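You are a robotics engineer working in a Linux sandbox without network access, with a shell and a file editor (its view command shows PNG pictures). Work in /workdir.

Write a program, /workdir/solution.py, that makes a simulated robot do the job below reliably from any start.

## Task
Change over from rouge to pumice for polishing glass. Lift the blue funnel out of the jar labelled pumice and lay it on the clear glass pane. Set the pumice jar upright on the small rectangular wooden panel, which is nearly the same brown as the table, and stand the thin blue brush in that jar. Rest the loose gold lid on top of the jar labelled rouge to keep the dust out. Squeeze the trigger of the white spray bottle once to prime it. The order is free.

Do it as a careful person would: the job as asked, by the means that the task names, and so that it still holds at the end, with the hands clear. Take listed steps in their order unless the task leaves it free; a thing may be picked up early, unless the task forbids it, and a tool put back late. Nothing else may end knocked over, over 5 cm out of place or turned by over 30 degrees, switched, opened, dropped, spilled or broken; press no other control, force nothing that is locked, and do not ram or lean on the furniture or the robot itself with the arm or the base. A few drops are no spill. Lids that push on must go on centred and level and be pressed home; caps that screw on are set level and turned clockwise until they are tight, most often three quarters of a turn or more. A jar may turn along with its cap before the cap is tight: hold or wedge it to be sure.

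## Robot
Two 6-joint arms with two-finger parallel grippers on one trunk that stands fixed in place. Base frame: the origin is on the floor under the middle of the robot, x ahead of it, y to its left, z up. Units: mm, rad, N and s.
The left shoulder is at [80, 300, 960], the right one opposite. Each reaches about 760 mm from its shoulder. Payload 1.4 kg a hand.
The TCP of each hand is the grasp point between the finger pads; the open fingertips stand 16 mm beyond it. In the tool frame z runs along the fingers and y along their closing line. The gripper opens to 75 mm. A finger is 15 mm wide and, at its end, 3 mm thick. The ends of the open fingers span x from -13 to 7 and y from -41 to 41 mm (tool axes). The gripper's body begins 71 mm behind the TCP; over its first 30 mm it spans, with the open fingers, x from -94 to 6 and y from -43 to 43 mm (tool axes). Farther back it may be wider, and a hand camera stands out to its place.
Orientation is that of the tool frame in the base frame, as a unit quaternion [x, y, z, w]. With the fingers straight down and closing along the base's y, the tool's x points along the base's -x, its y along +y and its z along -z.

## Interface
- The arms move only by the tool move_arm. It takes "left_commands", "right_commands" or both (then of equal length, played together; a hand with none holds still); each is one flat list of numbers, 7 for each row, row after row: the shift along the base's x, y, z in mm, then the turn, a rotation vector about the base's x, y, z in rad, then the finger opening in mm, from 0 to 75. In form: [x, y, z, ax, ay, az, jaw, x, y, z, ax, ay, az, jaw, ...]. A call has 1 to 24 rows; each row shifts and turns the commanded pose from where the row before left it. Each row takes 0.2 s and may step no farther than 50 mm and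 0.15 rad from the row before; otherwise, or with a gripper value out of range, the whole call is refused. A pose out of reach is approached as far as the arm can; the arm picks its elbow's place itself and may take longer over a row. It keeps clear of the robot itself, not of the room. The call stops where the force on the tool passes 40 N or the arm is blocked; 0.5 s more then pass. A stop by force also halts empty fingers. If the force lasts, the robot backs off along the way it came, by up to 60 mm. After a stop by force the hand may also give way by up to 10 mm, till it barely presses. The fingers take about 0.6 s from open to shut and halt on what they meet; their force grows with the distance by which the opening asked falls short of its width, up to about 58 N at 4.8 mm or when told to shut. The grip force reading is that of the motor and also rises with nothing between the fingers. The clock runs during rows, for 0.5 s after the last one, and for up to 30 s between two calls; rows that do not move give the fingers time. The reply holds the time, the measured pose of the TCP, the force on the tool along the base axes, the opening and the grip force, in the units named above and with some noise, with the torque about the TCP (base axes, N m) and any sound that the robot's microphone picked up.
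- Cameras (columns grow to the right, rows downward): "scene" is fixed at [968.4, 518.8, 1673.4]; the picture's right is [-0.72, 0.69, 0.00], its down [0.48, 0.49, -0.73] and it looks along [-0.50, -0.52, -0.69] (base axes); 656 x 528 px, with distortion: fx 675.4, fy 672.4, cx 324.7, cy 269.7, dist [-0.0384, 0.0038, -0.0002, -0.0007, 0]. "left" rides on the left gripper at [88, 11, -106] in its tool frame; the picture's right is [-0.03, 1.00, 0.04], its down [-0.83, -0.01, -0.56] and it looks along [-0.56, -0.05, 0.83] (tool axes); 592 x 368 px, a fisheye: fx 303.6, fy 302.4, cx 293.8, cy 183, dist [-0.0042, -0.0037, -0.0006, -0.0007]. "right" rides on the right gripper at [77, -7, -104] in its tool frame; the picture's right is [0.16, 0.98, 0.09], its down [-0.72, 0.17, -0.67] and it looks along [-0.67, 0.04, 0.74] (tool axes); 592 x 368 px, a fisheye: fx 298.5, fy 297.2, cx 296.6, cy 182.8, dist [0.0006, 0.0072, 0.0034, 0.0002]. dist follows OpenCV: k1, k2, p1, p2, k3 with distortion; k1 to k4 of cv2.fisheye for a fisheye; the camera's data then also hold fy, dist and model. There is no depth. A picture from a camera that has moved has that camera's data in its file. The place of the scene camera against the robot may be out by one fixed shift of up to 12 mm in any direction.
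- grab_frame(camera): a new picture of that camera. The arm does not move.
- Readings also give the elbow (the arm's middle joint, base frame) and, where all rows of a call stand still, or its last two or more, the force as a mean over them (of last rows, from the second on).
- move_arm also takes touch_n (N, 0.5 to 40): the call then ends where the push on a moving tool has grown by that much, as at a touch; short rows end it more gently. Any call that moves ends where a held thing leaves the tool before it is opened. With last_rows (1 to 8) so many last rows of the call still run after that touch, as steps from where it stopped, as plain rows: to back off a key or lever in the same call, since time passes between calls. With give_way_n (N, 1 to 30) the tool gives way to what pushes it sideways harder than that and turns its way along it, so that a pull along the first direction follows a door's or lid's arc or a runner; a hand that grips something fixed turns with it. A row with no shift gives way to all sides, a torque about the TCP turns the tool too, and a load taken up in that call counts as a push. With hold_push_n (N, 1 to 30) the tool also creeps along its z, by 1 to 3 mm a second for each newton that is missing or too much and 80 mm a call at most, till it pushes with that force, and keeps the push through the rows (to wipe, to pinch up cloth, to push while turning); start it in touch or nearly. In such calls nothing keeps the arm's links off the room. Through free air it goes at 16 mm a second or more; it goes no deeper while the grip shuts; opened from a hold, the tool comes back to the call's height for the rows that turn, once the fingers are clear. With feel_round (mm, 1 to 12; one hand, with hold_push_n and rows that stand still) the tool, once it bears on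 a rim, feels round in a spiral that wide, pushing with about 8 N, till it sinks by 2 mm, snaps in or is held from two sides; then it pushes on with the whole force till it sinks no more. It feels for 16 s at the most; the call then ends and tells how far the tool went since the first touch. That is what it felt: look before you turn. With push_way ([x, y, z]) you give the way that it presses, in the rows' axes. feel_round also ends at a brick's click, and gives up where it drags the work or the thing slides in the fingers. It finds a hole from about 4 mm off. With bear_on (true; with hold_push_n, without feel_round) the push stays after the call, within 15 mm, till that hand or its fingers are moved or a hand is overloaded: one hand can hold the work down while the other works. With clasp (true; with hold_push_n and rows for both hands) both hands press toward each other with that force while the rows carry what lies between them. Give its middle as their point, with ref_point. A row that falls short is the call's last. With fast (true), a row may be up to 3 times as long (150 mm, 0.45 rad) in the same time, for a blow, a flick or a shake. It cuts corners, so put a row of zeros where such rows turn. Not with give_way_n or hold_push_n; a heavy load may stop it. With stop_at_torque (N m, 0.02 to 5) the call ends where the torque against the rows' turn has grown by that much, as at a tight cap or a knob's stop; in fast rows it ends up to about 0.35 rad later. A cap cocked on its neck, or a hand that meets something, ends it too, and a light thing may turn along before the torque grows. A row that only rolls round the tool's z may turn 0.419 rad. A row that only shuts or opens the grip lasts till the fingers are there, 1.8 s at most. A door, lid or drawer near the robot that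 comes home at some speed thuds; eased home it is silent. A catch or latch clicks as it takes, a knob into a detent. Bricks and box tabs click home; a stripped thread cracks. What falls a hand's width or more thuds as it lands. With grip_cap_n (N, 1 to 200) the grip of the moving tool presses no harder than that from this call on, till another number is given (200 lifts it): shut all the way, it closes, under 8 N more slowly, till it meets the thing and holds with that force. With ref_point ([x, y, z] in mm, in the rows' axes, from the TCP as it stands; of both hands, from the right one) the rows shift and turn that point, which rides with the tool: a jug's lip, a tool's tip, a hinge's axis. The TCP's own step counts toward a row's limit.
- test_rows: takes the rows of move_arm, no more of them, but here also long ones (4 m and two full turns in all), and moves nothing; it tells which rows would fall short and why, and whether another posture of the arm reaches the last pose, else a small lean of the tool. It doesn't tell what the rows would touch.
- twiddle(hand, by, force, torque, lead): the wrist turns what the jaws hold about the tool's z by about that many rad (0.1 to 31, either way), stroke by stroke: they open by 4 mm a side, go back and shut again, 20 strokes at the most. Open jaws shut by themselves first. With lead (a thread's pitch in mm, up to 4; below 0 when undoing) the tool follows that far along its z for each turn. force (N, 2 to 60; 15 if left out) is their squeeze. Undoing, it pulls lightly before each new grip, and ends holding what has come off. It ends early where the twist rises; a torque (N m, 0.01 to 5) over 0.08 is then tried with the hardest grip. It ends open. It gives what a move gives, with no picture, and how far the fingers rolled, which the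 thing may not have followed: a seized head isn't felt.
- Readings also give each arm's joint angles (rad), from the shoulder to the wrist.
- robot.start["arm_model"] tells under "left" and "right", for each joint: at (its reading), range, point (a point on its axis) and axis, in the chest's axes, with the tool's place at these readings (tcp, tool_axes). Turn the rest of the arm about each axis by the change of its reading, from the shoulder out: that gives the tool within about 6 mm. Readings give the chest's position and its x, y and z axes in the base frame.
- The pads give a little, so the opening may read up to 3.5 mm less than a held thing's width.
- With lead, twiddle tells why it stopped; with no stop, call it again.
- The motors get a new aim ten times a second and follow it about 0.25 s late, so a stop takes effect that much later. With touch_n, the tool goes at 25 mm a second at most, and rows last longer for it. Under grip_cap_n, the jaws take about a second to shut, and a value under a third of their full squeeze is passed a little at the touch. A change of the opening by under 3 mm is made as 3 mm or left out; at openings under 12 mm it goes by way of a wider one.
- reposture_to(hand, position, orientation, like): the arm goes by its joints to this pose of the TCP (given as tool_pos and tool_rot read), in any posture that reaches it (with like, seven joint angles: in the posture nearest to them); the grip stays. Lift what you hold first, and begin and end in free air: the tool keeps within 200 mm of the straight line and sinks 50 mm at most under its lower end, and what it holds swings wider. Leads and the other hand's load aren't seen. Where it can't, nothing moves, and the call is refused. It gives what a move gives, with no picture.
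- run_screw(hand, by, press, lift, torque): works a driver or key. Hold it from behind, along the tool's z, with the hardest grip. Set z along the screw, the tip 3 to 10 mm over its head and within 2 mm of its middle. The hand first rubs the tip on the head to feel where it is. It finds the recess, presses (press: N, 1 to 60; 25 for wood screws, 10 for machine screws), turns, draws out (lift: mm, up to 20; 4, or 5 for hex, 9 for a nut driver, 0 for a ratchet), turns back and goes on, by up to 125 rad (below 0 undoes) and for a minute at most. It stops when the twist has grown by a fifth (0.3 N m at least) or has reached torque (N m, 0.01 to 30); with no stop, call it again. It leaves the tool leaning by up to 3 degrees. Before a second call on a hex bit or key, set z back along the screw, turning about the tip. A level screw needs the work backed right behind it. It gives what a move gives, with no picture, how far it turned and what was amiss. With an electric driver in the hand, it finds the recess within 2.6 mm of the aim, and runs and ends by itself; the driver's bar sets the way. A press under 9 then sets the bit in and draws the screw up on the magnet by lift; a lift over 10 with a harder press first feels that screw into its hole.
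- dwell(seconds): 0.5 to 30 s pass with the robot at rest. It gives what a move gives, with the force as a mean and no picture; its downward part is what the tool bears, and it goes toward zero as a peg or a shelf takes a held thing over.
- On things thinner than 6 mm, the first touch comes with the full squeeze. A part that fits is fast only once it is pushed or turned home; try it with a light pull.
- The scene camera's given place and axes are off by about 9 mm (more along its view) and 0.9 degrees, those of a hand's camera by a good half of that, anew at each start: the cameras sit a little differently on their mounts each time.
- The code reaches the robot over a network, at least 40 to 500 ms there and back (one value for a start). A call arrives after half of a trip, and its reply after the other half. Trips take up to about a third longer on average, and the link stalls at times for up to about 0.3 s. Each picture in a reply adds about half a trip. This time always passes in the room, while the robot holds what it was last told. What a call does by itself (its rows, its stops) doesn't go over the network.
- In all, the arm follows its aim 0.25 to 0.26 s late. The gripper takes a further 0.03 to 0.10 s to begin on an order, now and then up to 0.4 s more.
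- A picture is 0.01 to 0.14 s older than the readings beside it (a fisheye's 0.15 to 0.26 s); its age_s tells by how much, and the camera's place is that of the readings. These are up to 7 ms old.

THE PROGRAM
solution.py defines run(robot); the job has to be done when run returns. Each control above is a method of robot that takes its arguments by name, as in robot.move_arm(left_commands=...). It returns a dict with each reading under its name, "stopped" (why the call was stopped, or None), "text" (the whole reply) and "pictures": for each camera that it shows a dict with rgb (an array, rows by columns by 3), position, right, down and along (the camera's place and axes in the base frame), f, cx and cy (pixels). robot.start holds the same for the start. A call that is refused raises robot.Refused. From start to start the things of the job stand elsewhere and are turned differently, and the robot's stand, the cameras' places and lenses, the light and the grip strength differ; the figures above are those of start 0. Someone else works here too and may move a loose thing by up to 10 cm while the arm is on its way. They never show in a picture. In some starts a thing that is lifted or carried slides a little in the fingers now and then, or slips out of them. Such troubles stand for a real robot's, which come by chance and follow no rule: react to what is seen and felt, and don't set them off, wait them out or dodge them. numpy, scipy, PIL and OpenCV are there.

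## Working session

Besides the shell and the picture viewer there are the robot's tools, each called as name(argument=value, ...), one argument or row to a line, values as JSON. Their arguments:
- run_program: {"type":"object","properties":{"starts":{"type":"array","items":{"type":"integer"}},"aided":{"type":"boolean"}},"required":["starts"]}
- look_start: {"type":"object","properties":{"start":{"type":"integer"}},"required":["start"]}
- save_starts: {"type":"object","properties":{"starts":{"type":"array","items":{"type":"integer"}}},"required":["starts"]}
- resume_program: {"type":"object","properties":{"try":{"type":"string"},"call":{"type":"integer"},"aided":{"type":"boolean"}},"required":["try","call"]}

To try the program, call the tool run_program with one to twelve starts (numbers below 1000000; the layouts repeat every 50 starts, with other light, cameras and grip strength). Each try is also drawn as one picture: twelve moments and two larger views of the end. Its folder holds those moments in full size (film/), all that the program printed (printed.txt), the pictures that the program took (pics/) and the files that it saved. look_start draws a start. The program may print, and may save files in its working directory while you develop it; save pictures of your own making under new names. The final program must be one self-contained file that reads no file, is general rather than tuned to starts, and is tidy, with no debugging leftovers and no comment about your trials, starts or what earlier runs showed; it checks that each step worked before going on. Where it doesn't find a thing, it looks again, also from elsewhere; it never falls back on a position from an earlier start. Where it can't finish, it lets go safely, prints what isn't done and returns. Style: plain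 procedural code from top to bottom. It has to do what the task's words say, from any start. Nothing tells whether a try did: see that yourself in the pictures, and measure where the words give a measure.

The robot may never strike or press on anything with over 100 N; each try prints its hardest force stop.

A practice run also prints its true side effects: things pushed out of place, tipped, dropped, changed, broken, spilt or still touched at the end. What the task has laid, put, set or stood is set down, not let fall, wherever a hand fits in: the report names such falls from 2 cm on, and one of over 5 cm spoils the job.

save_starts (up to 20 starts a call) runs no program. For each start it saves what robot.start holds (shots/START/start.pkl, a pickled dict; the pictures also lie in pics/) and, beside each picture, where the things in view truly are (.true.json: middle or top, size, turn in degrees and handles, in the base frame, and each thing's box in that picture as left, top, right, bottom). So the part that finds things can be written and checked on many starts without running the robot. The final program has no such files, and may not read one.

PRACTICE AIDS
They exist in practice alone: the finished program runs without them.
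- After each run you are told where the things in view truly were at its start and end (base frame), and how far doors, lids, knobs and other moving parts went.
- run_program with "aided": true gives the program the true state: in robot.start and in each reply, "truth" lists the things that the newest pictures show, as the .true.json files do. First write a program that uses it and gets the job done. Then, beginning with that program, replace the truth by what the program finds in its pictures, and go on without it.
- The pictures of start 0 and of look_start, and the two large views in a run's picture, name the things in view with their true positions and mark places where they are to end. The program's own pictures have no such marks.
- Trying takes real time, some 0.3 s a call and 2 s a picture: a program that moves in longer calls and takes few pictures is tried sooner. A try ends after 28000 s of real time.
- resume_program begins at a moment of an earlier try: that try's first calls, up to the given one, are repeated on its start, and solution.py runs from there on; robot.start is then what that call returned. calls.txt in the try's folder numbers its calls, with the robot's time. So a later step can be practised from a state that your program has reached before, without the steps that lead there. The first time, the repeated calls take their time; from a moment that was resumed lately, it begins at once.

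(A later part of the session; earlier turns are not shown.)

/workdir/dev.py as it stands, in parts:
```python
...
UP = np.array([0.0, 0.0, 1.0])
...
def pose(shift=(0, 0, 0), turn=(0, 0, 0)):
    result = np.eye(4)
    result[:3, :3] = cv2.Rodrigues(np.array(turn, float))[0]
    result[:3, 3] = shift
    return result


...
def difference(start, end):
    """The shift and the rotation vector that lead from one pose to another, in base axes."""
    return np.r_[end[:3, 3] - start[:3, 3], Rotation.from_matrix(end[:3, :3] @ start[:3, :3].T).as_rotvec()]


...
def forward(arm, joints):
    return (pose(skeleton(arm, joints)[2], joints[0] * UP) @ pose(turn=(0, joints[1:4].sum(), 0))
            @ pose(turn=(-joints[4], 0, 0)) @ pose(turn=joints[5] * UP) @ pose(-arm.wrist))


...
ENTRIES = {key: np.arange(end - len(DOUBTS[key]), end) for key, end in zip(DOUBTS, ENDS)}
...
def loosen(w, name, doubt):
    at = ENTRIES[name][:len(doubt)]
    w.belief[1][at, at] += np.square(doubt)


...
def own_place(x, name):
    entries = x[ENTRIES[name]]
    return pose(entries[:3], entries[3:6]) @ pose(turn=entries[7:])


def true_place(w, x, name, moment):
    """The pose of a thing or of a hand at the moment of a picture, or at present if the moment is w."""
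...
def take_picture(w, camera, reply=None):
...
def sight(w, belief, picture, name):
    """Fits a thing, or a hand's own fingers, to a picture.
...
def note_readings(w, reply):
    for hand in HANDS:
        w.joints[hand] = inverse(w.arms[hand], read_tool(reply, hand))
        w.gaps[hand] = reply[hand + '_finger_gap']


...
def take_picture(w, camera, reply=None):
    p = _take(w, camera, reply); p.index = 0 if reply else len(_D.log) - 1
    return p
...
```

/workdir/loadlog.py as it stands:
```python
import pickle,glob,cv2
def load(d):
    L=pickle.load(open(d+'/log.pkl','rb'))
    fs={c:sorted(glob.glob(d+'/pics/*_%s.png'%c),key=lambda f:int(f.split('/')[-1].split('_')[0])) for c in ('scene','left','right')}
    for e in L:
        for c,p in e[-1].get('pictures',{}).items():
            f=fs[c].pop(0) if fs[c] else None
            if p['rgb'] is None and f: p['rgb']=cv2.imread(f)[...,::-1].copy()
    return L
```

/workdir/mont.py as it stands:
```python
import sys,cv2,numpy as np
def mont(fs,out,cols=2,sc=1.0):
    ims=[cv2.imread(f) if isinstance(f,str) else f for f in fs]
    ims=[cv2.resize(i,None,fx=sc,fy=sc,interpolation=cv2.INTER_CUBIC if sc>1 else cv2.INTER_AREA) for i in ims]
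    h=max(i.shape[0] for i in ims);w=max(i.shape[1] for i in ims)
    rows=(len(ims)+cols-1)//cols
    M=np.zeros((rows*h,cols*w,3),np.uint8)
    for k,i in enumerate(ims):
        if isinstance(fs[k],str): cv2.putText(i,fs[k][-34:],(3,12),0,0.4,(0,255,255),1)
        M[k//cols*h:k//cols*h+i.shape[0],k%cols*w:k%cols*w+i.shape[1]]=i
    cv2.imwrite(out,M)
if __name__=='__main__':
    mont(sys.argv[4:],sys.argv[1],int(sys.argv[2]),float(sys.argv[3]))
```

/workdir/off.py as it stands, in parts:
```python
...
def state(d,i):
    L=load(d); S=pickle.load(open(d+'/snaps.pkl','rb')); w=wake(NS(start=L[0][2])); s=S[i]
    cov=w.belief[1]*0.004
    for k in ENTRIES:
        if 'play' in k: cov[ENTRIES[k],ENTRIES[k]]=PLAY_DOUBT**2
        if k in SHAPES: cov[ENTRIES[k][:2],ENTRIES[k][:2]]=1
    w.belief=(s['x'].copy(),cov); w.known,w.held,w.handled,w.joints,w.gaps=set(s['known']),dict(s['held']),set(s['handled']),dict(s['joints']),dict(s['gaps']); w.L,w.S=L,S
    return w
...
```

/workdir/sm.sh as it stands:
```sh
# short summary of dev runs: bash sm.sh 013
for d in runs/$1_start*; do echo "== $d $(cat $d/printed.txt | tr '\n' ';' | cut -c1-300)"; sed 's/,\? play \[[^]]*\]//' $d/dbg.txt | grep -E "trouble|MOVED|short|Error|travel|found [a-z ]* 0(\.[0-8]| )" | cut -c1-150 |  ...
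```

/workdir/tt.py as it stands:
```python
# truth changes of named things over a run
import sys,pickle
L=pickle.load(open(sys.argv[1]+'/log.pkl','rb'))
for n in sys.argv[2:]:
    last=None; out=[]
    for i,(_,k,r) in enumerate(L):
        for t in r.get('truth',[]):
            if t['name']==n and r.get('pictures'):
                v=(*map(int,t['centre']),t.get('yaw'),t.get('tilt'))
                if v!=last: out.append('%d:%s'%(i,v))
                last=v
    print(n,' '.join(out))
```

run_program(
  starts=[20,21,22,23,24,25],
  aided=true,
)

```text
start 20: the program ran to its end; ended at 343 s after 205 calls; force stops 0; side effects: none; picture: runs/019_start20/film.png
truly, at the start (base frame, mm): spray bottle trigger middle [520.0, -201.0, 1103.0], turned to -0.0 degrees (shut 0.0, open 20.0); funnel middle [557.0, 34.0, 967.0], turned -93.0 degrees; spare glass pane middle [731.0, 79.0, 881.0], turned 2.0 degrees; jar of pumice middle [558.0, 44.0, 917.0], turned -93.0 degrees; spare floor panel middle [628.0, 281.0, 883.0], turned 153.0 degrees; art brush middle [414.0, 150.0, 883.0], turned 115.0 degrees; lid middle [434.0, -222.0, 886.0], turned -139.0 degrees; jar of rouge middle [419.0, -121.0, 917.0], turned -73.0 degrees; spray bottle middle [524.0, -238.0, 1013.0], turned -85.0 degrees; rubber stamp middle [640.0, -325.0, 917.0], turned -90.0 degrees; spares drawer middle [589.0, 453.0, 739.0], slid to 0.0 (shut 0.0, open 330.0); cloth drawer middle [559.0, -86.0, 739.0], slid to 0.0 (shut 0.0, open 330.0); open tin of wax middle [510.0, 608.0, 888.0], turned -93.0 degrees; sponge middle [713.0, -171.0, 894.0]; index card middle [720.0, -426.0, 879.0], turned -93.0 degrees
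truly, at the end (base frame, mm): spray bottle trigger middle [519.0, -202.0, 1103.0], turned to -0.0 degrees (shut 0.0, open 20.0); funnel middle [732.0, 68.0, 946.0], turned -85.0 degrees; spare glass pane middle [731.0, 79.0, 881.0], turned 2.0 degrees; jar of pumice middle [631.0, 282.0, 927.0], turned -72.0 degrees; spare floor panel middle [628.0, 281.0, 883.0], turned 153.0 degrees; art brush middle [656.0, 280.0, 994.0], turned -179.0 degrees; lid middle [419.0, -121.0, 955.0], turned -133.0 degrees; jar of rouge middle [419.0, -121.0, 917.0], turned -73.0 degrees; spray bottle middle [523.0, -238.0, 1013.0], turned -83.0 degrees; open tin of wax middle [510.0, 608.0, 888.0], turned -93.0 degrees
truly, parts that move: spray bottle trigger turns from 0 (shut) to 20 (open) degrees: -0 at the start, -0 to 20 on the way, -0 at the end; spares drawer slides from 0 (shut) to 330 (open) mm: 0 at the start, 0 to 0 on the way, 0 at the end; cloth drawer slides from 0 (shut) to 330 (open) mm: 0 at the start, 0 to 0 on the way, 0 at the end; model lamp switch turns from 0 (shut) to 48 (open) degrees: 48 at the start, 48 to 48 on the way, 48 at the end; zero button slides from 0 (shut) to 4 (open) mm: -0 at the start, -0 to -0 on the way, -0 at the end; speed dial turns from 0 (shut) to 90 (open) degrees: 0 at the start, 0 to 0 on the way, 0 at the end; stop button slides from 0 (shut) to 4 (open) mm: -0 at the start, -0 to -0 on the way, -0 at the end; start button slides from 0 (shut) to 4 (open) mm: -0 at the start, -0 to -0 on the way, -0 at the end

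start 21: the program ran to its end; ended at 321 s after 212 calls; force stops 0; side effects: none; picture: runs/019_start21/film.png
truly, at the start (base frame, mm): spray bottle trigger middle [526.0, -196.0, 1096.0], turned to -0.0 degrees (shut 0.0, open 20.0); funnel middle [537.0, 99.0, 959.0], turned -92.0 degrees; spare glass pane middle [725.0, 172.0, 873.0], turned -159.0 degrees; jar of pumice middle [537.0, 109.0, 909.0], turned -92.0 degrees; spare floor panel middle [526.0, 380.0, 875.0], turned 146.0 degrees; art brush middle [388.0, 215.0, 875.0], turned 107.0 degrees; lid middle [405.0, -173.0, 878.0], turned -135.0 degrees; jar of rouge middle [434.0, -22.0, 909.0], turned 33.0 degrees; spray bottle middle [534.0, -232.0, 1005.0], turned -79.0 degrees; rubber stamp middle [625.0, -233.0, 909.0], turned -131.0 degrees; spares drawer middle [559.0, 518.0, 731.0], slid to 0.0 (shut 0.0, open 330.0); cloth drawer middle [541.0, -21.0, 731.0], slid to 0.0 (shut 0.0, open 330.0); open tin of wax middle [476.0, 671.0, 880.0], turned -92.0 degrees; index card middle [710.0, -357.0, 872.0], turned -92.0 degrees; sponge middle [640.0, -40.0, 887.0]; paint brush middle [746.0, 413.0, 879.0], turned -112.0 degrees
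truly, at the end (base frame, mm): spray bottle trigger middle [526.0, -195.0, 1096.0], turned to -0.0 degrees (shut 0.0, open 20.0); funnel middle [730.0, 163.0, 938.0], turned -82.0 degrees; spare glass pane middle [725.0, 172.0, 873.0], turned -159.0 degrees; jar of pumice middle [529.0, 381.0, 919.0], turned -61.0 degrees; spare floor panel middle [526.0, 381.0, 875.0], turned 146.0 degrees; art brush middle [553.0, 385.0, 986.0], turned -170.0 degrees; lid middle [433.0, -22.0, 947.0], turned -119.0 degrees; jar of rouge middle [433.0, -22.0, 909.0], turned 33.0 degrees; spray bottle middle [533.0, -231.0, 1005.0], turned -79.0 degrees; open tin of wax middle [476.0, 671.0, 880.0], turned -92.0 degrees
truly, parts that move: spray bottle trigger turns from 0 (shut) to 20 (open) degrees: -0 at the start, -0 to 20 on the way, -0 at the end; spares drawer slides from 0 (shut) to 330 (open) mm: 0 at the start, 0 to 0 on the way, 0 at the end; cloth drawer slides from 0 (shut) to 330 (open) mm: 0 at the start, 0 to 0 on the way, 0 at the end; model lamp switch turns from 0 (shut) to 48 (open) degrees: 48 at the start, 48 to 48 on the way, 48 at the end; zero button slides from 0 (shut) to 4 (open) mm: -0 at the start, -0 to -0 on the way, -0 at the end; speed dial turns from 0 (shut) to 90 (open) degrees: 0 at the start, 0 to 0 on the way, 0 at the end; stop button slides from 0 (shut) to 4 (open) mm: -0 at the start, -0 to -0 on the way, -0 at the end; start button slides from 0 (shut) to 4 (open) mm: -0 at the start, -0 to -0 on the way, -0 at the end

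start 22: the program ran to its end; ended at 343 s after 220 calls; force stops 0; side effects: none; picture: runs/019_start22/film.png
truly, at the start (base frame, mm): spray bottle trigger middle [582.0, -238.0, 1099.0], turned to -0.0 degrees (shut 0.0, open 20.0); funnel middle [545.0, 50.0, 963.0], turned -88.0 degrees; spare glass pane middle [708.0, 27.0, 877.0], turned -15.0 degrees; jar of pumice middle [545.0, 60.0, 913.0], turned -88.0 degrees; spare floor panel middle [622.0, 216.0, 879.0], turned 175.0 degrees; art brush middle [530.0, 335.0, 879.0], turned 7.0 degrees; lid middle [441.0, -227.0, 882.0], turned -137.0 degrees; jar of rouge middle [405.0, -34.0, 913.0], turned -101.0 degrees; spray bottle middle [561.0, -268.0, 1009.0], turned -125.0 degrees; spares drawer middle [536.0, 470.0, 735.0], slid to 0.0 (shut 0.0, open 330.0); open tin of wax middle [442.0, 616.0, 884.0], turned -88.0 degrees; cloth drawer middle [558.0, -70.0, 735.0], slid to 0.0 (shut 0.0, open 330.0); rubber stamp middle [676.0, -360.0, 913.0], turned -112.0 degrees; brass title plate middle [655.0, 545.0, 877.0], turned -91.0 degrees
truly, at the end (base frame, mm): spray bottle trigger middle [583.0, -237.0, 1099.0], turned to -0.0 degrees (shut 0.0, open 20.0); funnel middle [707.0, 16.0, 942.0], turned -96.0 degrees; spare glass pane middle [708.0, 27.0, 877.0], turned -15.0 degrees; jar of pumice middle [629.0, 215.0, 923.0], turned -70.0 degrees; spare floor panel middle [622.0, 216.0, 879.0], turned 175.0 degrees; art brush middle [655.0, 211.0, 989.0], turned -9.0 degrees; lid middle [404.0, -35.0, 951.0], turned -113.0 degrees; jar of rouge middle [404.0, -35.0, 913.0], turned -101.0 degrees; spray bottle middle [562.0, -266.0, 1009.0], turned -125.0 degrees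; open tin of wax middle [442.0, 616.0, 884.0], turned -88.0 degrees
truly, parts that move: spray bottle trigger turns from 0 (shut) to 20 (open) degrees: -0 at the start, -0 to 20 on the way, -0 at the end; spares drawer slides from 0 (shut) to 330 (open) mm: 0 at the start, 0 to 0 on the way, 0 at the end; cloth drawer slides from 0 (shut) to 330 (open) mm: 0 at the start, 0 to 0 on the way, 0 at the end; model lamp switch turns from 0 (shut) to 48 (open) degrees: 48 at the start, 48 to 48 on the way, 48 at the end; zero button slides from 0 (shut) to 4 (open) mm: -0 at the start, -0 to -0 on the way, -0 at the end; speed dial turns from 0 (shut) to 90 (open) degrees: 0 at the start, 0 to 0 on the way, 0 at the end; stop button slides from 0 (shut) to 4 (open) mm: -0 at the start, -0 to -0 on the way, -0 at the end; start button slides from 0 (shut) to 4 (open) mm: -0 at the start, -0 to -0 on the way, -0 at the end

start 23: the program ran to its end; ended at 301 s after 212 calls; force stops 0; side effects: none; picture: runs/019_start23/film.png
truly, at the start (base frame, mm): spray bottle trigger middle [510.0, -169.0, 1107.0], turned to -0.0 degrees (shut 0.0, open 20.0); funnel middle [571.0, 88.0, 970.0], turned -93.0 degrees; spare glass pane middle [757.0, 168.0, 884.0], turned -112.0 degrees; jar of pumice middle [571.0, 98.0, 921.0], turned -93.0 degrees; spare floor panel middle [589.0, 384.0, 887.0], turned -15.0 degrees; art brush middle [556.0, 227.0, 887.0], turned -41.0 degrees; lid middle [435.0, -161.0, 889.0], turned -95.0 degrees; jar of rouge middle [443.0, -73.0, 921.0], turned -102.0 degrees; spray bottle middle [531.0, -199.0, 1017.0], turned -55.0 degrees; rubber stamp middle [619.0, -242.0, 921.0], turned -97.0 degrees; spares drawer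 middle [603.0, 507.0, 743.0], slid to 0.0 (shut 0.0, open 330.0); cloth drawer middle [571.0, -32.0, 743.0], slid to 0.0 (shut 0.0, open 330.0); open tin of wax middle [524.0, 662.0, 892.0], turned -93.0 degrees; index card middle [732.0, -372.0, 883.0], turned -93.0 degrees
truly, at the end (base frame, mm): spray bottle trigger middle [509.0, -168.0, 1107.0], turned to -0.0 degrees (shut 0.0, open 20.0); funnel middle [761.0, 156.0, 949.0], turned -83.0 degrees; spare glass pane middle [757.0, 168.0, 884.0], turned -112.0 degrees; jar of pumice middle [592.0, 384.0, 931.0], turned -64.0 degrees; spare floor panel middle [589.0, 384.0, 887.0], turned -15.0 degrees; art brush middle [618.0, 387.0, 998.0], turned 9.0 degrees; lid middle [443.0, -72.0, 959.0], turned -85.0 degrees; jar of rouge middle [443.0, -72.0, 921.0], turned -102.0 degrees; spray bottle middle [530.0, -198.0, 1017.0], turned -56.0 degrees; open tin of wax middle [524.0, 662.0, 892.0], turned -93.0 degrees
truly, parts that move: spray bottle trigger turns from 0 (shut) to 20 (open) degrees: -0 at the start, -0 to 20 on the way, -0 at the end; spares drawer slides from 0 (shut) to 330 (open) mm: 0 at the start, 0 to 0 on the way, 0 at the end; cloth drawer slides from 0 (shut) to 330 (open) mm: 0 at the start, 0 to 0 on the way, 0 at the end; model lamp switch turns from 0 (shut) to 48 (open) degrees: 48 at the start, 48 to 48 on the way, 48 at the end; zero button slides from 0 (shut) to 4 (open) mm: -0 at the start, -0 to -0 on the way, -0 at the end; speed dial turns from 0 (shut) to 90 (open) degrees: 0 at the start, 0 to 0 on the way, 0 at the end; stop button slides from 0 (shut) to 4 (open) mm: -0 at the start, -0 to -0 on the way, -0 at the end; start button slides from 0 (shut) to 4 (open)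 mm: -0 at the start, -0 to -0 on the way, -0 at the end

start 24: the program ran to its end; ended at 335 s after 207 calls; force stops 0; side effects: none; picture: runs/019_start24/film.png
truly, at the start (base frame, mm): spray bottle trigger middle [684.0, -133.0, 1105.0], turned to -0.0 degrees (shut 0.0, open 20.0); funnel middle [620.0, 107.0, 968.0], turned -84.0 degrees; spare glass pane middle [756.0, 127.0, 882.0], turned -158.0 degrees; jar of pumice middle [619.0, 117.0, 919.0], turned -84.0 degrees; spare floor panel middle [710.0, 290.0, 885.0], turned 60.0 degrees; art brush middle [528.0, 365.0, 885.0], turned -67.0 degrees; lid middle [531.0, -182.0, 887.0], turned -32.0 degrees; jar of rouge middle [476.0, 12.0, 919.0], turned 129.0 degrees; spray bottle middle [691.0, -169.0, 1015.0], turned -78.0 degrees; rubber stamp middle [760.0, -228.0, 919.0], turned -99.0 degrees; spares drawer middle [581.0, 525.0, 741.0], slid to 0.0 (shut 0.0, open 330.0); open tin of wax middle [478.0, 664.0, 890.0], turned -84.0 degrees; cloth drawer middle [641.0, -12.0, 741.0], slid to 0.0 (shut 0.0, open 330.0)
truly, at the end (base frame, mm): spray bottle trigger middle [682.0, -133.0, 1105.0], turned to -0.0 degrees (shut 0.0, open 20.0); funnel middle [759.0, 116.0, 947.0], turned -91.0 degrees; spare glass pane middle [756.0, 127.0, 882.0], turned -158.0 degrees; jar of pumice middle [707.0, 291.0, 929.0], turned -66.0 degrees; spare floor panel middle [710.0, 290.0, 885.0], turned 60.0 degrees; art brush middle [732.0, 291.0, 996.0], turned -176.0 degrees; lid middle [475.0, 11.0, 957.0], turned -10.0 degrees; jar of rouge middle [475.0, 11.0, 919.0], turned 129.0 degrees; open tin of wax middle [478.0, 664.0, 890.0], turned -84.0 degrees
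truly, parts that move: spray bottle trigger turns from 0 (shut) to 20 (open) degrees: -0 at the start, -0 to 20 on the way, -0 at the end; spares drawer slides from 0 (shut) to 330 (open) mm: 0 at the start, 0 to 0 on the way, 0 at the end; cloth drawer slides from 0 (shut) to 330 (open) mm: 0 at the start, 0 to 0 on the way, 0 at the end; stop button slides from 0 (shut) to 4 (open) mm: -0 at the start, -0 to -0 on the way, -0 at the end; speed dial turns from 0 (shut) to 90 (open) degrees: 0 at the start, 0 to 0 on the way, 0 at the end; zero button slides from 0 (shut) to 4 (open) mm: -0 at the start, -0 to -0 on the way, -0 at the end; start button slides from 0 (shut) to 4 (open) mm: -0 at the start, -0 to -0 on the way, -0 at the end; mains switch turns from 0 (shut) to 48 (open) degrees: 48 at the start, 48 to 48 on the way, 48 at the end

start 25: the program ran to its end; ended at 325 s after 205 calls; force stops 0; side effects: none; picture: runs/019_start25/film.png
truly, at the start (base frame, mm): spray bottle trigger middle [556.0, -224.0, 1100.0], turned to -0.0 degrees (shut 0.0, open 20.0); funnel middle [584.0, 47.0, 963.0], turned -94.0 degrees; spare glass pane middle [746.0, 22.0, 877.0], turned 112.0 degrees; jar of pumice middle [584.0, 57.0, 914.0], turned -94.0 degrees; spare floor panel middle [659.0, 228.0, 880.0], turned 47.0 degrees; art brush middle [446.0, 295.0, 880.0], turned 75.0 degrees; lid middle [431.0, -217.0, 882.0], turned -58.0 degrees; jar of rouge middle [447.0, 13.0, 914.0], turned 90.0 degrees; spray bottle middle [554.0, -261.0, 1010.0], turned -94.0 degrees; rubber stamp middle [645.0, -311.0, 914.0], turned -39.0 degrees; cloth drawer middle [583.0, -74.0, 736.0], slid to 0.0 (shut 0.0, open 330.0); spares drawer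 middle [622.0, 465.0, 736.0], slid to 0.0 (shut 0.0, open 330.0); open tin of wax middle [546.0, 621.0, 885.0], turned -94.0 degrees; sponge middle [706.0, -189.0, 891.0]; index card middle [738.0, -416.0, 876.0], turned -94.0 degrees
truly, at the end (base frame, mm): spray bottle trigger middle [557.0, -223.0, 1100.0], turned to -0.0 degrees (shut 0.0, open 20.0); funnel middle [747.0, 10.0, 942.0], turned -104.0 degrees; spare glass pane middle [746.0, 22.0, 877.0], turned 112.0 degrees; jar of pumice middle [665.0, 228.0, 924.0], turned -79.0 degrees; spare floor panel middle [659.0, 228.0, 880.0], turned 47.0 degrees; art brush middle [690.0, 227.0, 991.0], turned 178.0 degrees; lid middle [446.0, 12.0, 952.0], turned -32.0 degrees; jar of rouge middle [446.0, 12.0, 914.0], turned 90.0 degrees; spray bottle middle [554.0, -259.0, 1010.0], turned -95.0 degrees; open tin of wax middle [546.0, 621.0, 885.0], turned -94.0 degrees
truly, parts that move: spray bottle trigger turns from 0 (shut) to 20 (open) degrees: -0 at the start, -0 to 20 on the way, -0 at the end; cloth drawer slides from 0 (shut) to 330 (open) mm: 0 at the start, 0 to 0 on the way, 0 at the end; spares drawer slides from 0 (shut) to 330 (open) mm: 0 at the start, 0 to 0 on the way, 0 at the end; model lamp switch turns from 0 (shut) to 48 (open) degrees: 48 at the start, 48 to 48 on the way, 48 at the end; zero button slides from 0 (shut) to 4 (open) mm: -0 at the start, -0 to -0 on the way, -0 at the end; speed dial turns from 0 (shut) to 90 (open) degrees: 0 at the start, 0 to 0 on the way, 0 at the end; stop button slides from 0 (shut) to 4 (open) mm: -0 at the start, -0 to -0 on the way, -0 at the end; start button slides from 0 (shut) to 4 (open) mm: -0 at the start, -0 to -0 on the way, -0 at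 the end
```

```bash
cd /workdir && bash sm.sh 019
```

```text
== runs/019_start20 
      saw BRUSH 0.03 [651.7 282.5 115.3] MOVED 0.37
lid 0.76; bottle 52.50; funnel 1.29; pumice 0.54; brush 1.41; cpu 129.00; ease 12
== runs/019_start21 
      saw BRUSH 0.11 [553.3 387.0 114.7] MOVED 0.49
lid 0.42; bottle 49.60; funnel -0.37; pumice -1.06; brush 0.18; cpu 126.86; ease 11
== runs/019_start22 
      saw rouge jar -0.06, BRUSH 0.17 [653.6 216.7 114.6] MOVED 0.56
lid 0.95; bottle 51.20; funnel -0.87; pumice 0.76; brush -1.34; cpu 135.07; ease 25
== runs/019_start23 
      saw LID -0.12 [423.8 -164.6 -0.09] MOVED 0.43
      saw BRUSH 0.04 [615.4 387.3 115.8] MOVED 0.51
lid 2.71; bottle 47.70; funnel 1.87; pumice -0.43; brush -1.21; cpu 126.17; ease 16
== runs/019_start24 
      saw BRUSH -0.06 [730.7 296.1 113.8] MOVED 0.50
lid 0.07; bottle 52.40; funnel -0.57; pumice -0.89; brush 1.00; cpu 122.21; ease 12
== runs/019_start25 
      saw rouge jar -0.06, BRUSH 0.09 [691.1 230.4 115.1] MOVED 0.40
lid 0.74; bottle 50.00; funnel -0.02; pumice -0.64; brush 2.95; cpu 125.19; ease 12
```

```bash
cd /workdir && python3 tt.py runs/019_start23 lid "spray bottle" | cut -c1-330; sed 's/,\? play \[[^]]*\]//' runs/019_start23/dbg.txt | grep -v " ease " | cut -c1-150 | head -32; grep -n "grab" runs/019_start23/calls.txt | sed -n '28,40p' | cut -c1-70 | tr '\n' ';'
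```

```text
lid 0:(435, -161, 889, -95.0, 0) 38:(445, -68, 1001, -84.0, 0) 40:(444, -67, 992, -84.0, 0) 42:(444, -70, 987, -85.0, 1) 46:(444, -70, 983, -85.0, 1) 48:(444, -71, 981, -85.0, 1) 50:(445, -71, 979, -85.0, 1) 52:(444, -71, 975, -85.0, 1) 54:(442, -72, 970, -85.0, 1) 56:(443, -72, 971, -85.0, 1) 58:(444, -72, 971, -85.0, 1) 60:(44
spray bottle 0:(531, -199, 1017, -55.0, 0) 94:(530, -196, 1017, -57.0, 0) 96:(530, -198, 1017, -56.0, 0)
 17 found rouge jar 2.02 [437.6 -73.7 -0.11]
 17 found lid 2.23 [429.1 -162.9 0.04]
 17 found brush 2.37 [551.8 225.5 4.7]
 17 found pane 1.97 [752.2 165.5 0.02]
 17 found panel 1.63 [585.7 381.9 0.05]
 17 grip lid 0.35 right [0.37 0.05 2.0 0.39 -0.01 0.01]
      saw LID -0.12 [423.8 -164.6 -0.09] MOVED 0.43
      saw LID 0.41 [424.5 -164.8 -0.12]
 33 lower [10.6 8.0 8.1 7.5 5.8 2.5 0.85]
 34 shut lid 44.40
 36 line up lid [14.4 90.3 54.4 0.00 0.00 0.18]
      saw LID 0.29 [4.2 1.1 15.9], ROUGE JAR 0.24 [437.4 -75.1 -0.02]
 38 line up lid [-1.7 -2.7 -13.9 0.00 0.02 -0.00]
 74 lower [5.2 3.5 1.8 2.0 2.7]
 74 seated lid 2.71
      saw LID 0.46 [441.0 -72.0 70.4]
 78 in place lid [1.6 0.92 1.3] 0.01
 78 grip bottle 0.11 right [0.02 -0.07 2.1 -0.48 0.59 0.02]
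      saw BOTTLE -0.12 [531.7 -201.5 0.14]
      saw BOTTLE 0.39 [531.8 -201.3 0.14]
      saw BOTTLE -0.13 [531.8 -201.3 0.14]
      saw BOTTLE 0.39 [531.9 -201.0 0.14]
 93 shut bottle 47.70
      saw BOTTLE 0.00 [537.5 -195.3 0.13]
 99 grip funnel 0.12 left [-0.38 0.23 1.7 -0.17 -0.00 -0.02]
      saw FUNNEL 0.10 [571.5 98.8 25.5]
      saw FUNNEL 0.12 [572.4 98.8 25.5]
112 shut funnel 15.90
114 line up funnel [185.1 71.0 -68.2 -0.01 0.00 0.19]
      saw FUNNEL 0.17 [100.2 1.8 32.4], PANE 0.00 [755.5 167.8 -0.12]
      saw FUNNEL 0.26 [100.3 1.8 31.1], PANE 0.30 [755.4 167.9 -0.12]
119 line up funnel [6.9 1.7 -11.7 -0.00 0.00 0.01]
81:81 140.3 s grab_frame;82:82 140.9 s grab_frame;85:85 143.4 s grab_frame;86:86 144.0 s grab_frame;92:92 148.8 s grab_frame;94:94 151.5 s grab_frame;96:96 153.3 s grab_frame;99:99 155.7 s grab_frame;104:104 171.9 s grab_frame;107:107 174.2 s grab_frame;117:117 191.4 s grab_frame;118:118 191.7 s grab_frame;119:119 191.9 s grab_frame;
```

View /workdir/runs/019_start23/film.png

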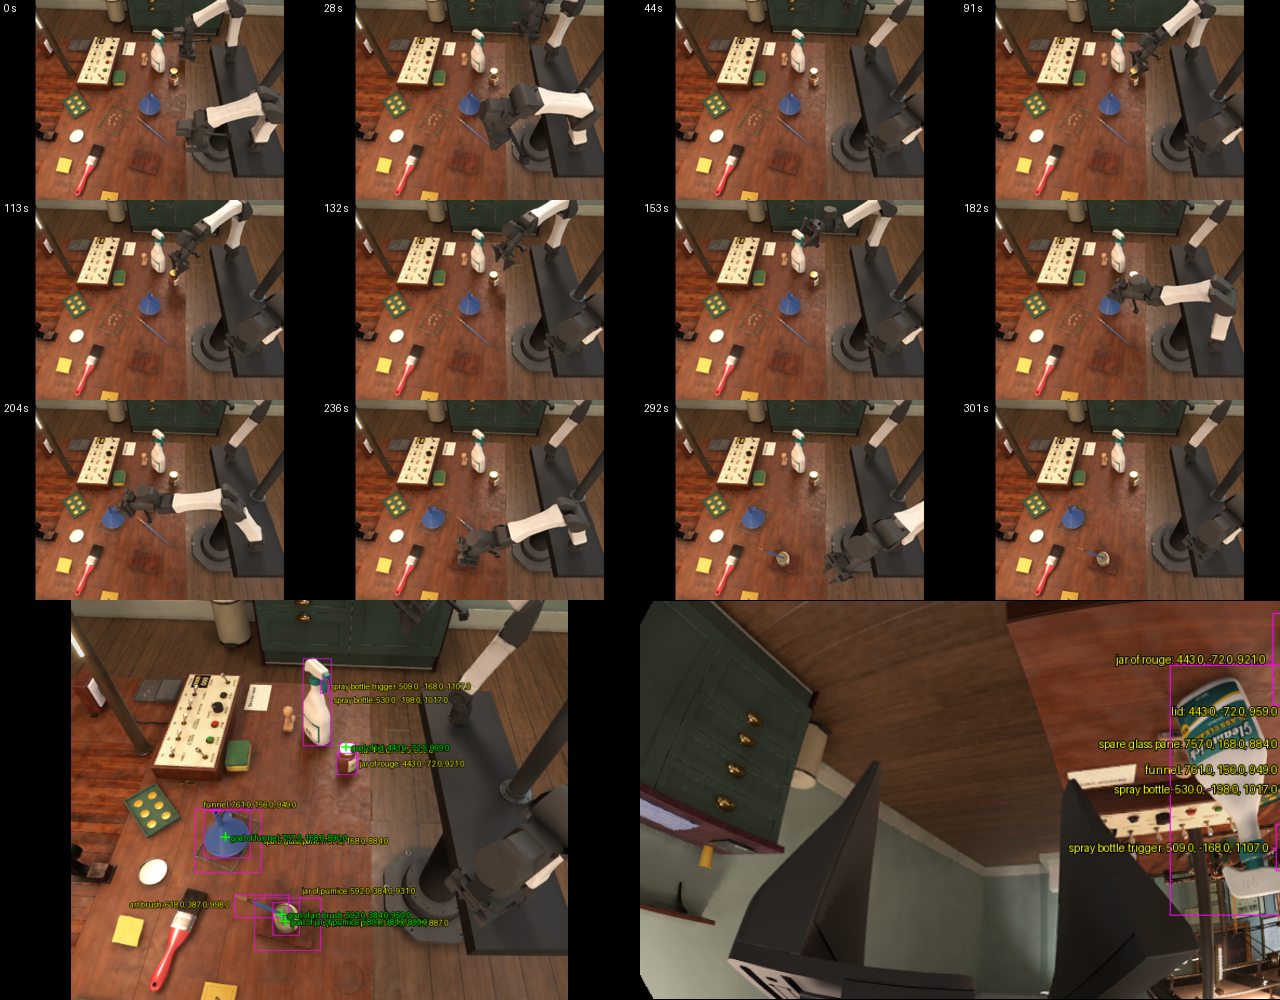

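```bash
cd /workdir && grep "grab" runs/019_start23/calls.txt | head -10 | cut -d' ' -f1 | tr '\n' ' '; python3 - <<'E'
import pickle
S=pickle.load(open('/workdir/runs/019_start23/snaps.pkl','rb')); print(sorted(S)[:8])
E
OMP_NUM_THREADS=1 python3 ov.py runs/019_start23 $(python3 -c "
import pickle
S=sorted(pickle.load(open('/workdir/runs/019_start23/snaps.pkl','rb'))); print('%d,%d,81,85'%(S[0],S[1]))") 1.3
```

```text
4 6 8 10 12 15 17 20 22 38 [20, 22, 38, 40, 42, 44, 46, 48]
```

View /workdir/v/a.png

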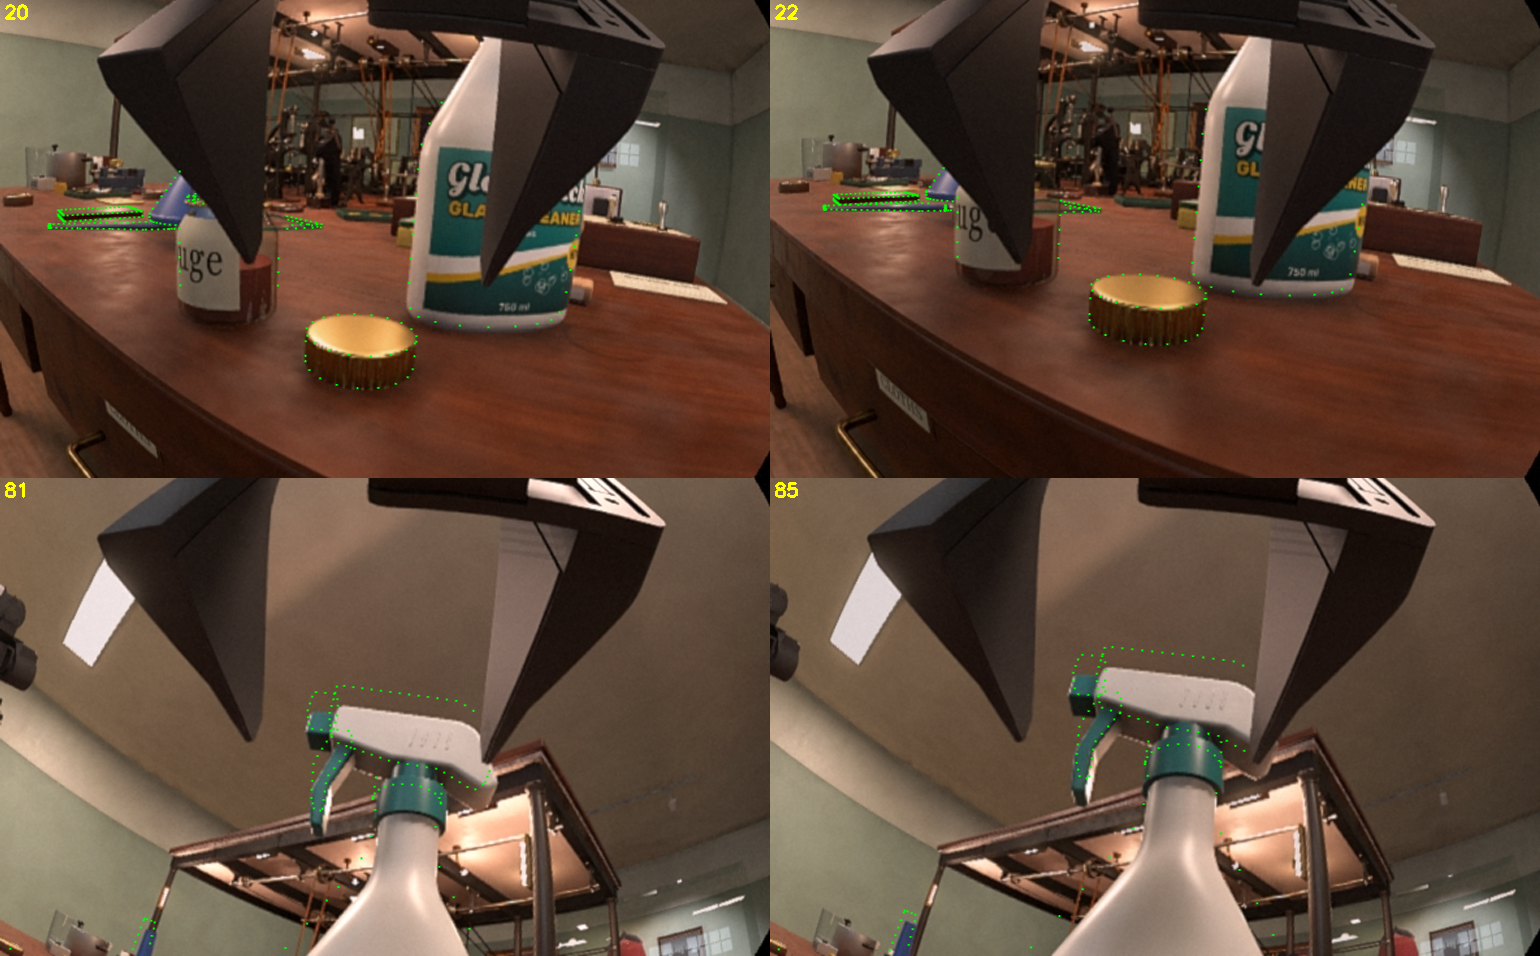

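```bash
cd /workdir && cat > chi.py <<'E'
# python3 chi.py dir lastcall : replays dev.py; prints calibration entries in units of their prior doubt after each found/updated
import sys,re,pickle,numpy as np
from loadlog import load
np.set_printoptions(precision=1,suppress=True,linewidth=220)
d=sys.argv[1]; last=int(sys.argv[2]); h=sys.argv[3]
M={}; exec(open('dev.py').read(),M); L=load(d); D=M['_D']; D.replay=True; E=M['ENTRIES']
x0,c0=M['first_belief'](np.array([0,0,960.])); s0=np.sqrt(np.diag(c0))+1e-12
def hook(kind,*a):
    if kind in('found','updated'):
        x,c=D.w.belief; z=(x-x0)/s0
        print(len(D.log)-1,a[0] if kind=='found' else '','table %.1f'%x[0],'arm',z[E[h+' arm']],'cam',z[E[h]],'scene',z[E['scene']],'play max %.1f'%max(abs(z[E[k]]).max() for k in E if 'play' in k),'size',np.array([x[E[n][6]]/.008 for n in M['SHAPES']]))
D.hook=hook
class R:
    Refused=KeyError; start=L[0][2]; i=0
    def __getattr__(s,n):
        def call(**k):
            s.i+=1
            if s.i>last or L[s.i][0]!=n: raise SystemExit
            return L[s.i][2]
        return call
try: M['_run'](M['_Rec'](R()))
except SystemExit: pass
x,c=D.w.belief; print('sd',(np.sqrt(np.diag(c))/s0)[np.r_[E[h+' arm'],E[h]]],'true table',[t['foot_top_z'] for t in L[0][2]['truth'] if t['name']=='lid'])
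E
OMP_NUM_THREADS=1 python3 chi.py runs/019_start23 40 right
```

```text
17 rouge jar table 886.8 arm [-0.1  0.2  0.4  0.5  0.2  0.  -0.   0.3 -0.2  0.3  0.1 -0.2  0.1  0.1 -0. ] cam [ 0.4 -1.4 -0.7 -1.4 -0.2  0.3] scene [-0.1  0.2  0.2  0.2  0.1  0.2] play max 1.3 size [ 0.3 -0.4  0.   0.   0.   0.   0.   1.2]
17 lid table 886.0 arm [ 0.   0.2  0.4  0.5  0.1  0.1 -0.   0.3 -0.1  0.2  0.1 -0.2  0.1  0.3  0. ] cam [ 0.4 -1.4 -0.7 -1.3 -0.1  0.3] scene [-0.1  0.2  0.3  0.2  0.1  0.2] play max 1.4 size [ 0.3 -0.4  0.   0.3  0.   0.   0.   1.3]
17 brush table 883.6 arm [-0.1  0.3  0.6  0.4  0.2 -0.   0.1  0.4 -0.2  0.5  0.2 -0.6  0.2  0.5 -0. ] cam [ 0.4 -1.4 -0.7 -1.2 -0.1  0.3] scene [-0.2  0.4  0.2  0.1  0.1  0. ] play max 1.4 size [ 0.6 -0.2  0.   0.3  0.5  0.   0.   1.4]
17 pane table 883.9 arm [-0.2  0.3  0.5  0.5  0.2 -0.   0.1  0.4 -0.2  0.5  0.2 -0.4  0.2  0.6 -0.1] cam [ 0.4 -1.4 -0.7 -1.2 -0.   0.3] scene [-0.2  0.3  0.2  0.1  0.1  0.1] play max 1.4 size [ 0.6 -0.2  0.   0.3  0.5  0.3  0.   1.4]
17 panel table 884.1 arm [-0.2  0.3  0.5  0.5  0.2 -0.   0.1  0.3 -0.2  0.5  0.2 -0.3  0.2  0.5 -0.1] cam [ 0.4 -1.4 -0.7 -1.2 -0.   0.3] scene [-0.3  0.5  0.1  0.1  0.2  0.1] play max 1.4 size [ 0.6 -0.2  0.   0.3  0.5  0.4 -0.3  1.4]
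20  table 884.4 arm [-0.1  0.1 -0.3  0.7  0.1  0.1 -0.2 -0.7 -0.9  0.3 -0.  -0.5  0.6  0.4 -0. ] cam [ 0.3 -1.3 -0.6 -0.7  0.3  0.4] scene [-0.4  0.5 -0.   0.1  0.2  0. ] play max 1.2 size [ 0.8  0.   0.  -0.7  0.5  0.6 -0.2  1.7]
22  table 884.0 arm [-0.2  0.1 -0.3  0.7  0.1  0.  -0.2 -0.7 -0.9  0.3 -0.1 -0.5  0.6  0.4 -0.1] cam [ 0.3 -1.3 -0.6 -0.6  0.3  0.4] scene [-0.4  0.5 -0.   0.2  0.2  0. ] play max 1.3 size [ 0.8  0.2  0.  -0.8  0.4  0.6 -0.3  1.7]
38  table 884.6 arm [-0.3 -0.  -0.5  0.8  0.1 -0.1 -0.4 -1.  -1.   0.4  0.4 -0.6  1.   0.2 -0.1] cam [ 0.2 -1.3 -0.6 -0.2  0.5  0.4] scene [-0.3  0.4  0.   0.1  0.1 -0. ] play max 1.7 size [ 0.6  0.4  0.  -0.1  0.3  0.4 -0.4  1.5]
40  table 884.6 arm [-0.2 -0.  -0.5  0.8  0.  -0.  -0.5 -1.  -1.   0.4  0.4 -0.6  1.   0.1 -0.1] cam [ 0.2 -1.2 -0.6 -0.1  0.6  0.4] scene [-0.3  0.3  0.   0.1  0.1 -0. ] play max 1.6 size [ 0.5  0.4  0.  -0.1  0.3  0.4 -0.4  1.5]
sd [0.6 1.  0.8 0.1 0.1 0.2 0.8 0.9 0.9 0.8 0.8 0.8 0.6 0.6 0.9 0.2 0.1 0.1 0.5 0.7 0.5] true table [[882.0, 897.0]]
```

```bash
cd /workdir && for d in runs/01[345789]_start*; do echo -n "$(basename $d): "; sed 's/,\? play \[[^]]*\]//' $d/dbg.txt | awk '/ grip /{g=1} / shut /{g=0} g&&/saw/{print}' | grep -oE "[A-Z][A-Z ]+ -?[0-9.]+" | awk '{printf "%s%s ", substr($1,1,2), $NF}' | sed 's/0\././g' | cut -c1-110; echo; done | grep .
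```

```text
013_start10: LI.45 LI.43 BO.18 BO.19 FU.11 FU.12 PU.31 PU.24 BR.36 BR.33 
013_start11: LI.47 LI.46 BO.19 BO.19 FU.26 FU.24 PU.33 PU.30 BR.43 BR.37 
013_start3: LI.37 LI.32 BO.17 BO.16 FU.15 FU.14 PU.26 PU.17 BR.10 BR.09 BR.43 BR.41 
013_start6: LI.32 LI.40 BO.10 BO.11 FU.07 FU.09 PU.29 PU.32 BR.43 BR.42 
013_start8: LI.42 LI.42 BO.20 BO.20 FU.20 FU.21 PU.43 PU.31 BR.38 BR.27 
013_start9: LI.46 LI.45 BO.19 BO.19 FU.17 FU.16 PU.37 PU.33 BR.40 BR.38 
014_start12: LI.35 LI.37 BO.18 BO.18 FU.13 FU.14 PU.33 PU.26 BR.40 BR.41 
014_start13: LI.43 LI.42 BO.19 BO.20 FU.13 FU.14 PU.34 PU.38 
014_start14: LI.46 LI.45 BO.21 BO.17 FU.16 FU.18 PU.36 PU.27 BR.42 BR.36 
014_start15: LI.41 LI.43 BO.20 BO.21 FU.18 FU.22 PU.32 PU.32 BR.32 BR.26 BR-.08 MO.29 MO.30 BR-.09 MO.27 MO.30 BR-.08 MO.27
014_start16: LI.38 LI.39 BO.10 BO.14 FU.26 FU.27 PU.29 PU.31 BR.38 BR.35 
014_start17: LI.52 LI.48 BO.19 BO.18 FU.14 FU.17 PU.26 MO.39 PU.28 BR.24 BR.20 
014_start18: LI.47 LI.45 BO.21 BO.22 FU.15 FU.14 PU.38 PU.23 BR.28 BR.24 
014_start19: LI.40 LI.42 BO.16 BO.17 FU.12 FU.17 PU.38 PU.39 BR.30 BR.32 
014_start51: LI.46 LI.44 BO.18 BO.19 FU.17 FU.18 PU.36 PU.33 BR.41 BR.38 
014_start54: LI.44 LI.46 BO.19 BO.19 FU.18 FU.18 FU.16 FU.17 PU.32 PU.25 
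015_start0: LI.44 LI.43 LI.42 LI.38 LI.44 LI.43 BO.17 BO.18 FU.12 FU.13 FU.20 FU.20 PU.17 PU.21 PU.00 PU.16 PU-.06 PU.13 P
015_start13: LI.41 LI.39 LI.45 LI.45 BO.19 BO.19 FU.14 FU.16 FU.13 FU.13 PU.19 PU.27 PU.20 PU.19 PU.11 PU.04 PU.24 PU.27 PU
015_start5: LI.49 LI.48 LI.51 LI.47 BO.21 BO.16 FU.13 MO.25 FU.24 FU.25 FU.25 PU.26 PU.25 PU.09 PU.03 PU.10 PU.05 PU.05 PU
015_start54: LI.45 LI.46 LI.50 LI.50 BO.19 BO.19 FU.14 FU.16 FU.17 FU.19 PU.24 PU.23 PU-.04 MO.35 PU.00 PU-.03 PU.00 PU.34 
017_start103: LI.40 LI.38 BO.19 BO.18 FU.18 FU.21 PU.13 PU.13 BR.13 BR.04 BR.43 BR.36 
017_start110: LI.46 LI.46 BO.18 BO.18 FU.14 FU.16 PU.26 PU.26 BR.37 BR.31 
018_start100: LI.45 LI.38 BO.19 BO.17 FU.24 FU.20 PU.21 PU.20 BR.38 BR.37 
018_start101: LI.42 LI.41 BO.15 BO.16 FU.13 FU.18 PU-.20 MO.20 PU.26 PU.17 BR.32 BR.23 
018_start102: LI.48 LI.45 BO.19 BO.19 FU.13 FU.15 PU.31 PU.25 BR.36 BR.28 
018_start13: LI.44 LI.40 BO.20 BO.19 FU.12 FU.15 PU.18 PU.27 BR.28 BR-.12 MO.31 BR.28 BR.30 
018_start15: LI.39 LI.39 BO.19 BO.20 FU.18 FU.19 PU.24 PU.17 BR.31 BR.23 
018_start54: LI.45 LI.47 BO.19 BO.19 FU.17 FU.20 PU.27 PU.17 BR.24 BR.16 
019_start20: LI.44 LI.38 BO.18 BO.19 FU.10 FU.12 PU.22 PU.22 BR.41 BR.41 
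019_start21: LI.44 LI.45 BO.20 BO.20 FU.17 FU.21 PU.30 PU.28 BR.39 BR.37 
019_start22: LI.43 LI.44 BO.19 BO.20 FU.19 FU.21 PU.14 PU.16 BR.29 BR.31 
019_start23: LI-.12 MO.43 LI.41 BO-.12 BO.39 BO-.13 BO.39 FU.10 FU.12 PU.29 PU.28 BR.35 BR.35 
019_start24: LI.43 LI.45 BO.18 BO.20 FU.18 FU.17 PU.23 PU.20 BR.33 BR.30 
019_start25: LI.46 LI.46 BO.22 BO.22 FU.09 FU.12 PU.21 PU.19 BR.32 BR.32 
```

```bash
cd /workdir && cat > pnp.py <<'E'
# true hand error per picture: things at their true places, arm errors zero, play free -> (true - read) of camera place & pitch
import sys; from off import *
d=sys.argv[1]; h=sys.argv[2]; S=pickle.load(open(d+'/snaps.pkl','rb')); w=state(d,min(S)); x=w.belief[0]; TN=M['_TN']
T={t['name']:t for t in w.L[0][2]['truth']}; x[0]=T['lid']['foot_top_z'][0]; x[ENTRIES[h+' arm']]=0; w.held={}
cov=np.zeros_like(w.belief[1]); last=w.L[0][2]
for k in ENTRIES:
    if 'play' in k: x[ENTRIES[k]]=0
for n in w.known:
    x[ENTRIES[n][6]]=0; t=T[TN['pumice jar' if n=='funnel' else n]]; x[ENTRIES[n][:2]]=t['centre'][:2]
    if n=='bottle': x[ENTRIES[n][:2]]-=1*own_place(x,n)[:2,0]
for i in range(1,int(sys.argv[3])):
    n,k,r=w.L[i]
    if n=='move_arm': note_readings(w,r); last=r
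    elif k['camera']==h and not k.get('extra') and not (' ease ' in open(d+'/dbg.txt').read().split('\n%3d '%i)[-1][:6].join('  ')):
        c=cov.copy(); a=ENTRIES[h+' play']; c[a,a]=np.array([0,8,8,8,.04,.04,.04])**2; w.belief=(x.copy(),c)
        for m in w.known: loosen(w,m,[.5,.5,.4,.003,.003,.02]) 
        loosen(w,'funnel',[1,1,1,.02,.02]); p=take_picture(w,h,r); used=[]
        for m in sorted(w.known,key=lambda m:(m not in('bottle','lid'),m)):
            b,s,sh=sight(w,w.belief,p,m)
            if s>.5: w.belief=b; used.append('%s %.1f'%(m[:3],s))
        read=forward(w.arms[h],p.joints[h]); e=difference(read,true_place(w,w.belief[0],h,p)); R=pose(turn=-p.joints[h][0]*UP)[:3,:3]
        print(i,p.joints[h],'out/side/up',np.round(R@e[:3],1),'deg',np.round(np.degrees(R@e[3:]),1),*used)
E
OMP_NUM_THREADS=1 python3 pnp.py runs/019_start23 right 100; OMP_NUM_THREADS=1 python3 pnp.py runs/019_start21 right 90
```

```text
8 [ 0.09 -0.02  1.28  1.72  0.01 -0.  ] out/side/up [ 8.2 -1.7 -9.1] deg [0.7 2.  0.1] bot 0.8 lid 0.9 bru 0.8 fun 0.6 pan 0.8 rou 0.8
10 [ 0.54 -0.12  1.11  1.72  0.01 -0.  ] out/side/up [  8.2  -5.4 -10.2] deg [0.5 1.9 0.4] bot 0.8 lid 0.8 bru 0.7 fun 0.9 pan 0.7 rou 0.8
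15 [-0.15  0.37  0.62  1.72  0.   -1.2 ] out/side/up [ 0.6  4.7 -1.6] deg [-0.4  1.2 -0.3] lid 0.8 rou 0.7
20 [ 0.36 -0.14  1.97  0.57 -0.01  0.01] out/side/up [12.8 -5.2 -7.1] deg [0.5 2.2 0.7] bot 0.8 lid 0.9 bru 0.6 pan 0.5 pan 0.7 rou 0.7
22 [ 0.38 -0.1   2.01  0.49 -0.02  0.01] out/side/up [11.2 -5.4 -6.5] deg [0.4 2.3 0.3] lid 0.9 bru 0.6 pan 0.5 pan 0.7 rou 0.8
38 [ 0.56  0.12  1.45  0.84 -0.02  0.01] out/side/up [11.3 -6.6 -7.4] deg [0.1 2.2 0.6] bot 0.7 bru 0.7 fun 0.6 pan 0.8 rou 0.8
78 [ 0.55 -0.    1.55  0.85 -0.01  0.01] out/side/up [ 8.8 -7.9 -7.6] deg [0.3 2.2 1.6] bot 0.7 bru 0.7 pan 0.5 pan 0.5 rou 0.5
81 [-0.11 -0.27  2.22 -0.45  0.72  0.02] out/side/up [13.   7.9  0.9] deg [-0.1  1.3  0.6] bot 0.6
85 [-0.05 -0.19  2.16 -0.47  0.66  0.02] out/side/up [12.2  4.3  0.9] deg [-0.8  2.3  0.5] bot 0.6
99 [-0.1  -0.27  2.22 -0.44  0.72  0.02] out/side/up [16.3  7.1  0.4] deg [-0.1  1.3  1.2] bot 0.6
8 [ 0.1  -0.03  1.28  1.71 -0.   -0.01] out/side/up [ 1.5  1.6 -1.5] deg [ 1.6 -1.  -4. ] bot 0.9 lid 0.9 bru 0.9 fun 0.9 pan 0.8 pan 0.8 rou 0.8
10 [ 0.55 -0.11  1.11  1.72 -0.   -0.01] out/side/up [ 0.1  2.3 -1.7] deg [ 2.5 -1.  -3.2] bot 0.8 lid 0.9 bru 0.8 fun 0.9 pan 0.7 pan 0.8 rou 0.8
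15 [-0.15  0.37  0.63  1.72 -0.   -1.2 ] out/side/up [-1.3 -0.7  1.9] deg [ 2.1 -0.3 -3.4] lid 0.8 bru 0.7 rou 0.7
20 [ 0.36  0.1   1.66  0.99 -0.01 -0.07] out/side/up [-0.6  1.   1.7] deg [ 2.3 -0.6 -3.7] lid 0.9 bru 0.8 pan 0.8 rou 0.8
22 [ 0.36  0.14  1.7   0.9  -0.01 -0.07] out/side/up [0.3 0.7 1. ] deg [ 2.5 -0.4 -3.5] lid 0.9 bru 0.8 pan 0.8
34 [ 0.65  0.57  0.78  1.39 -0.02 -0.07] out/side/up [ 0.6  2.4 -0.9] deg [ 2.3 -0.7 -3.5] bru 0.9 pan 0.7 pan 0.9 rou 0.9
64 [ 0.64  0.51  0.82  1.42 -0.01 -0.07] out/side/up [-0.3  4.4  0.2] deg [ 2.1 -0.5 -3.6] bru 0.9 fun 0.8 pan 0.9 pan 0.9
67 [ 0.16 -0.28  2.3  -0.45  0.03 -0.07] out/side/up [-3.6  3.9  4.1] deg [3.5 0.  1. ] bot 0.7
70 [ 0.15 -0.18  2.22 -0.49  0.05 -0.06] out/side/up [-4.3  1.9  3.3] deg [3.6 0.  0.9] bot 0.7
84 [ 0.16 -0.26  2.28 -0.47  0.03 -0.07] out/side/up [-3.4  2.1  3.3] deg [ 3.5 -0.4  1.7] bot 0.7
```

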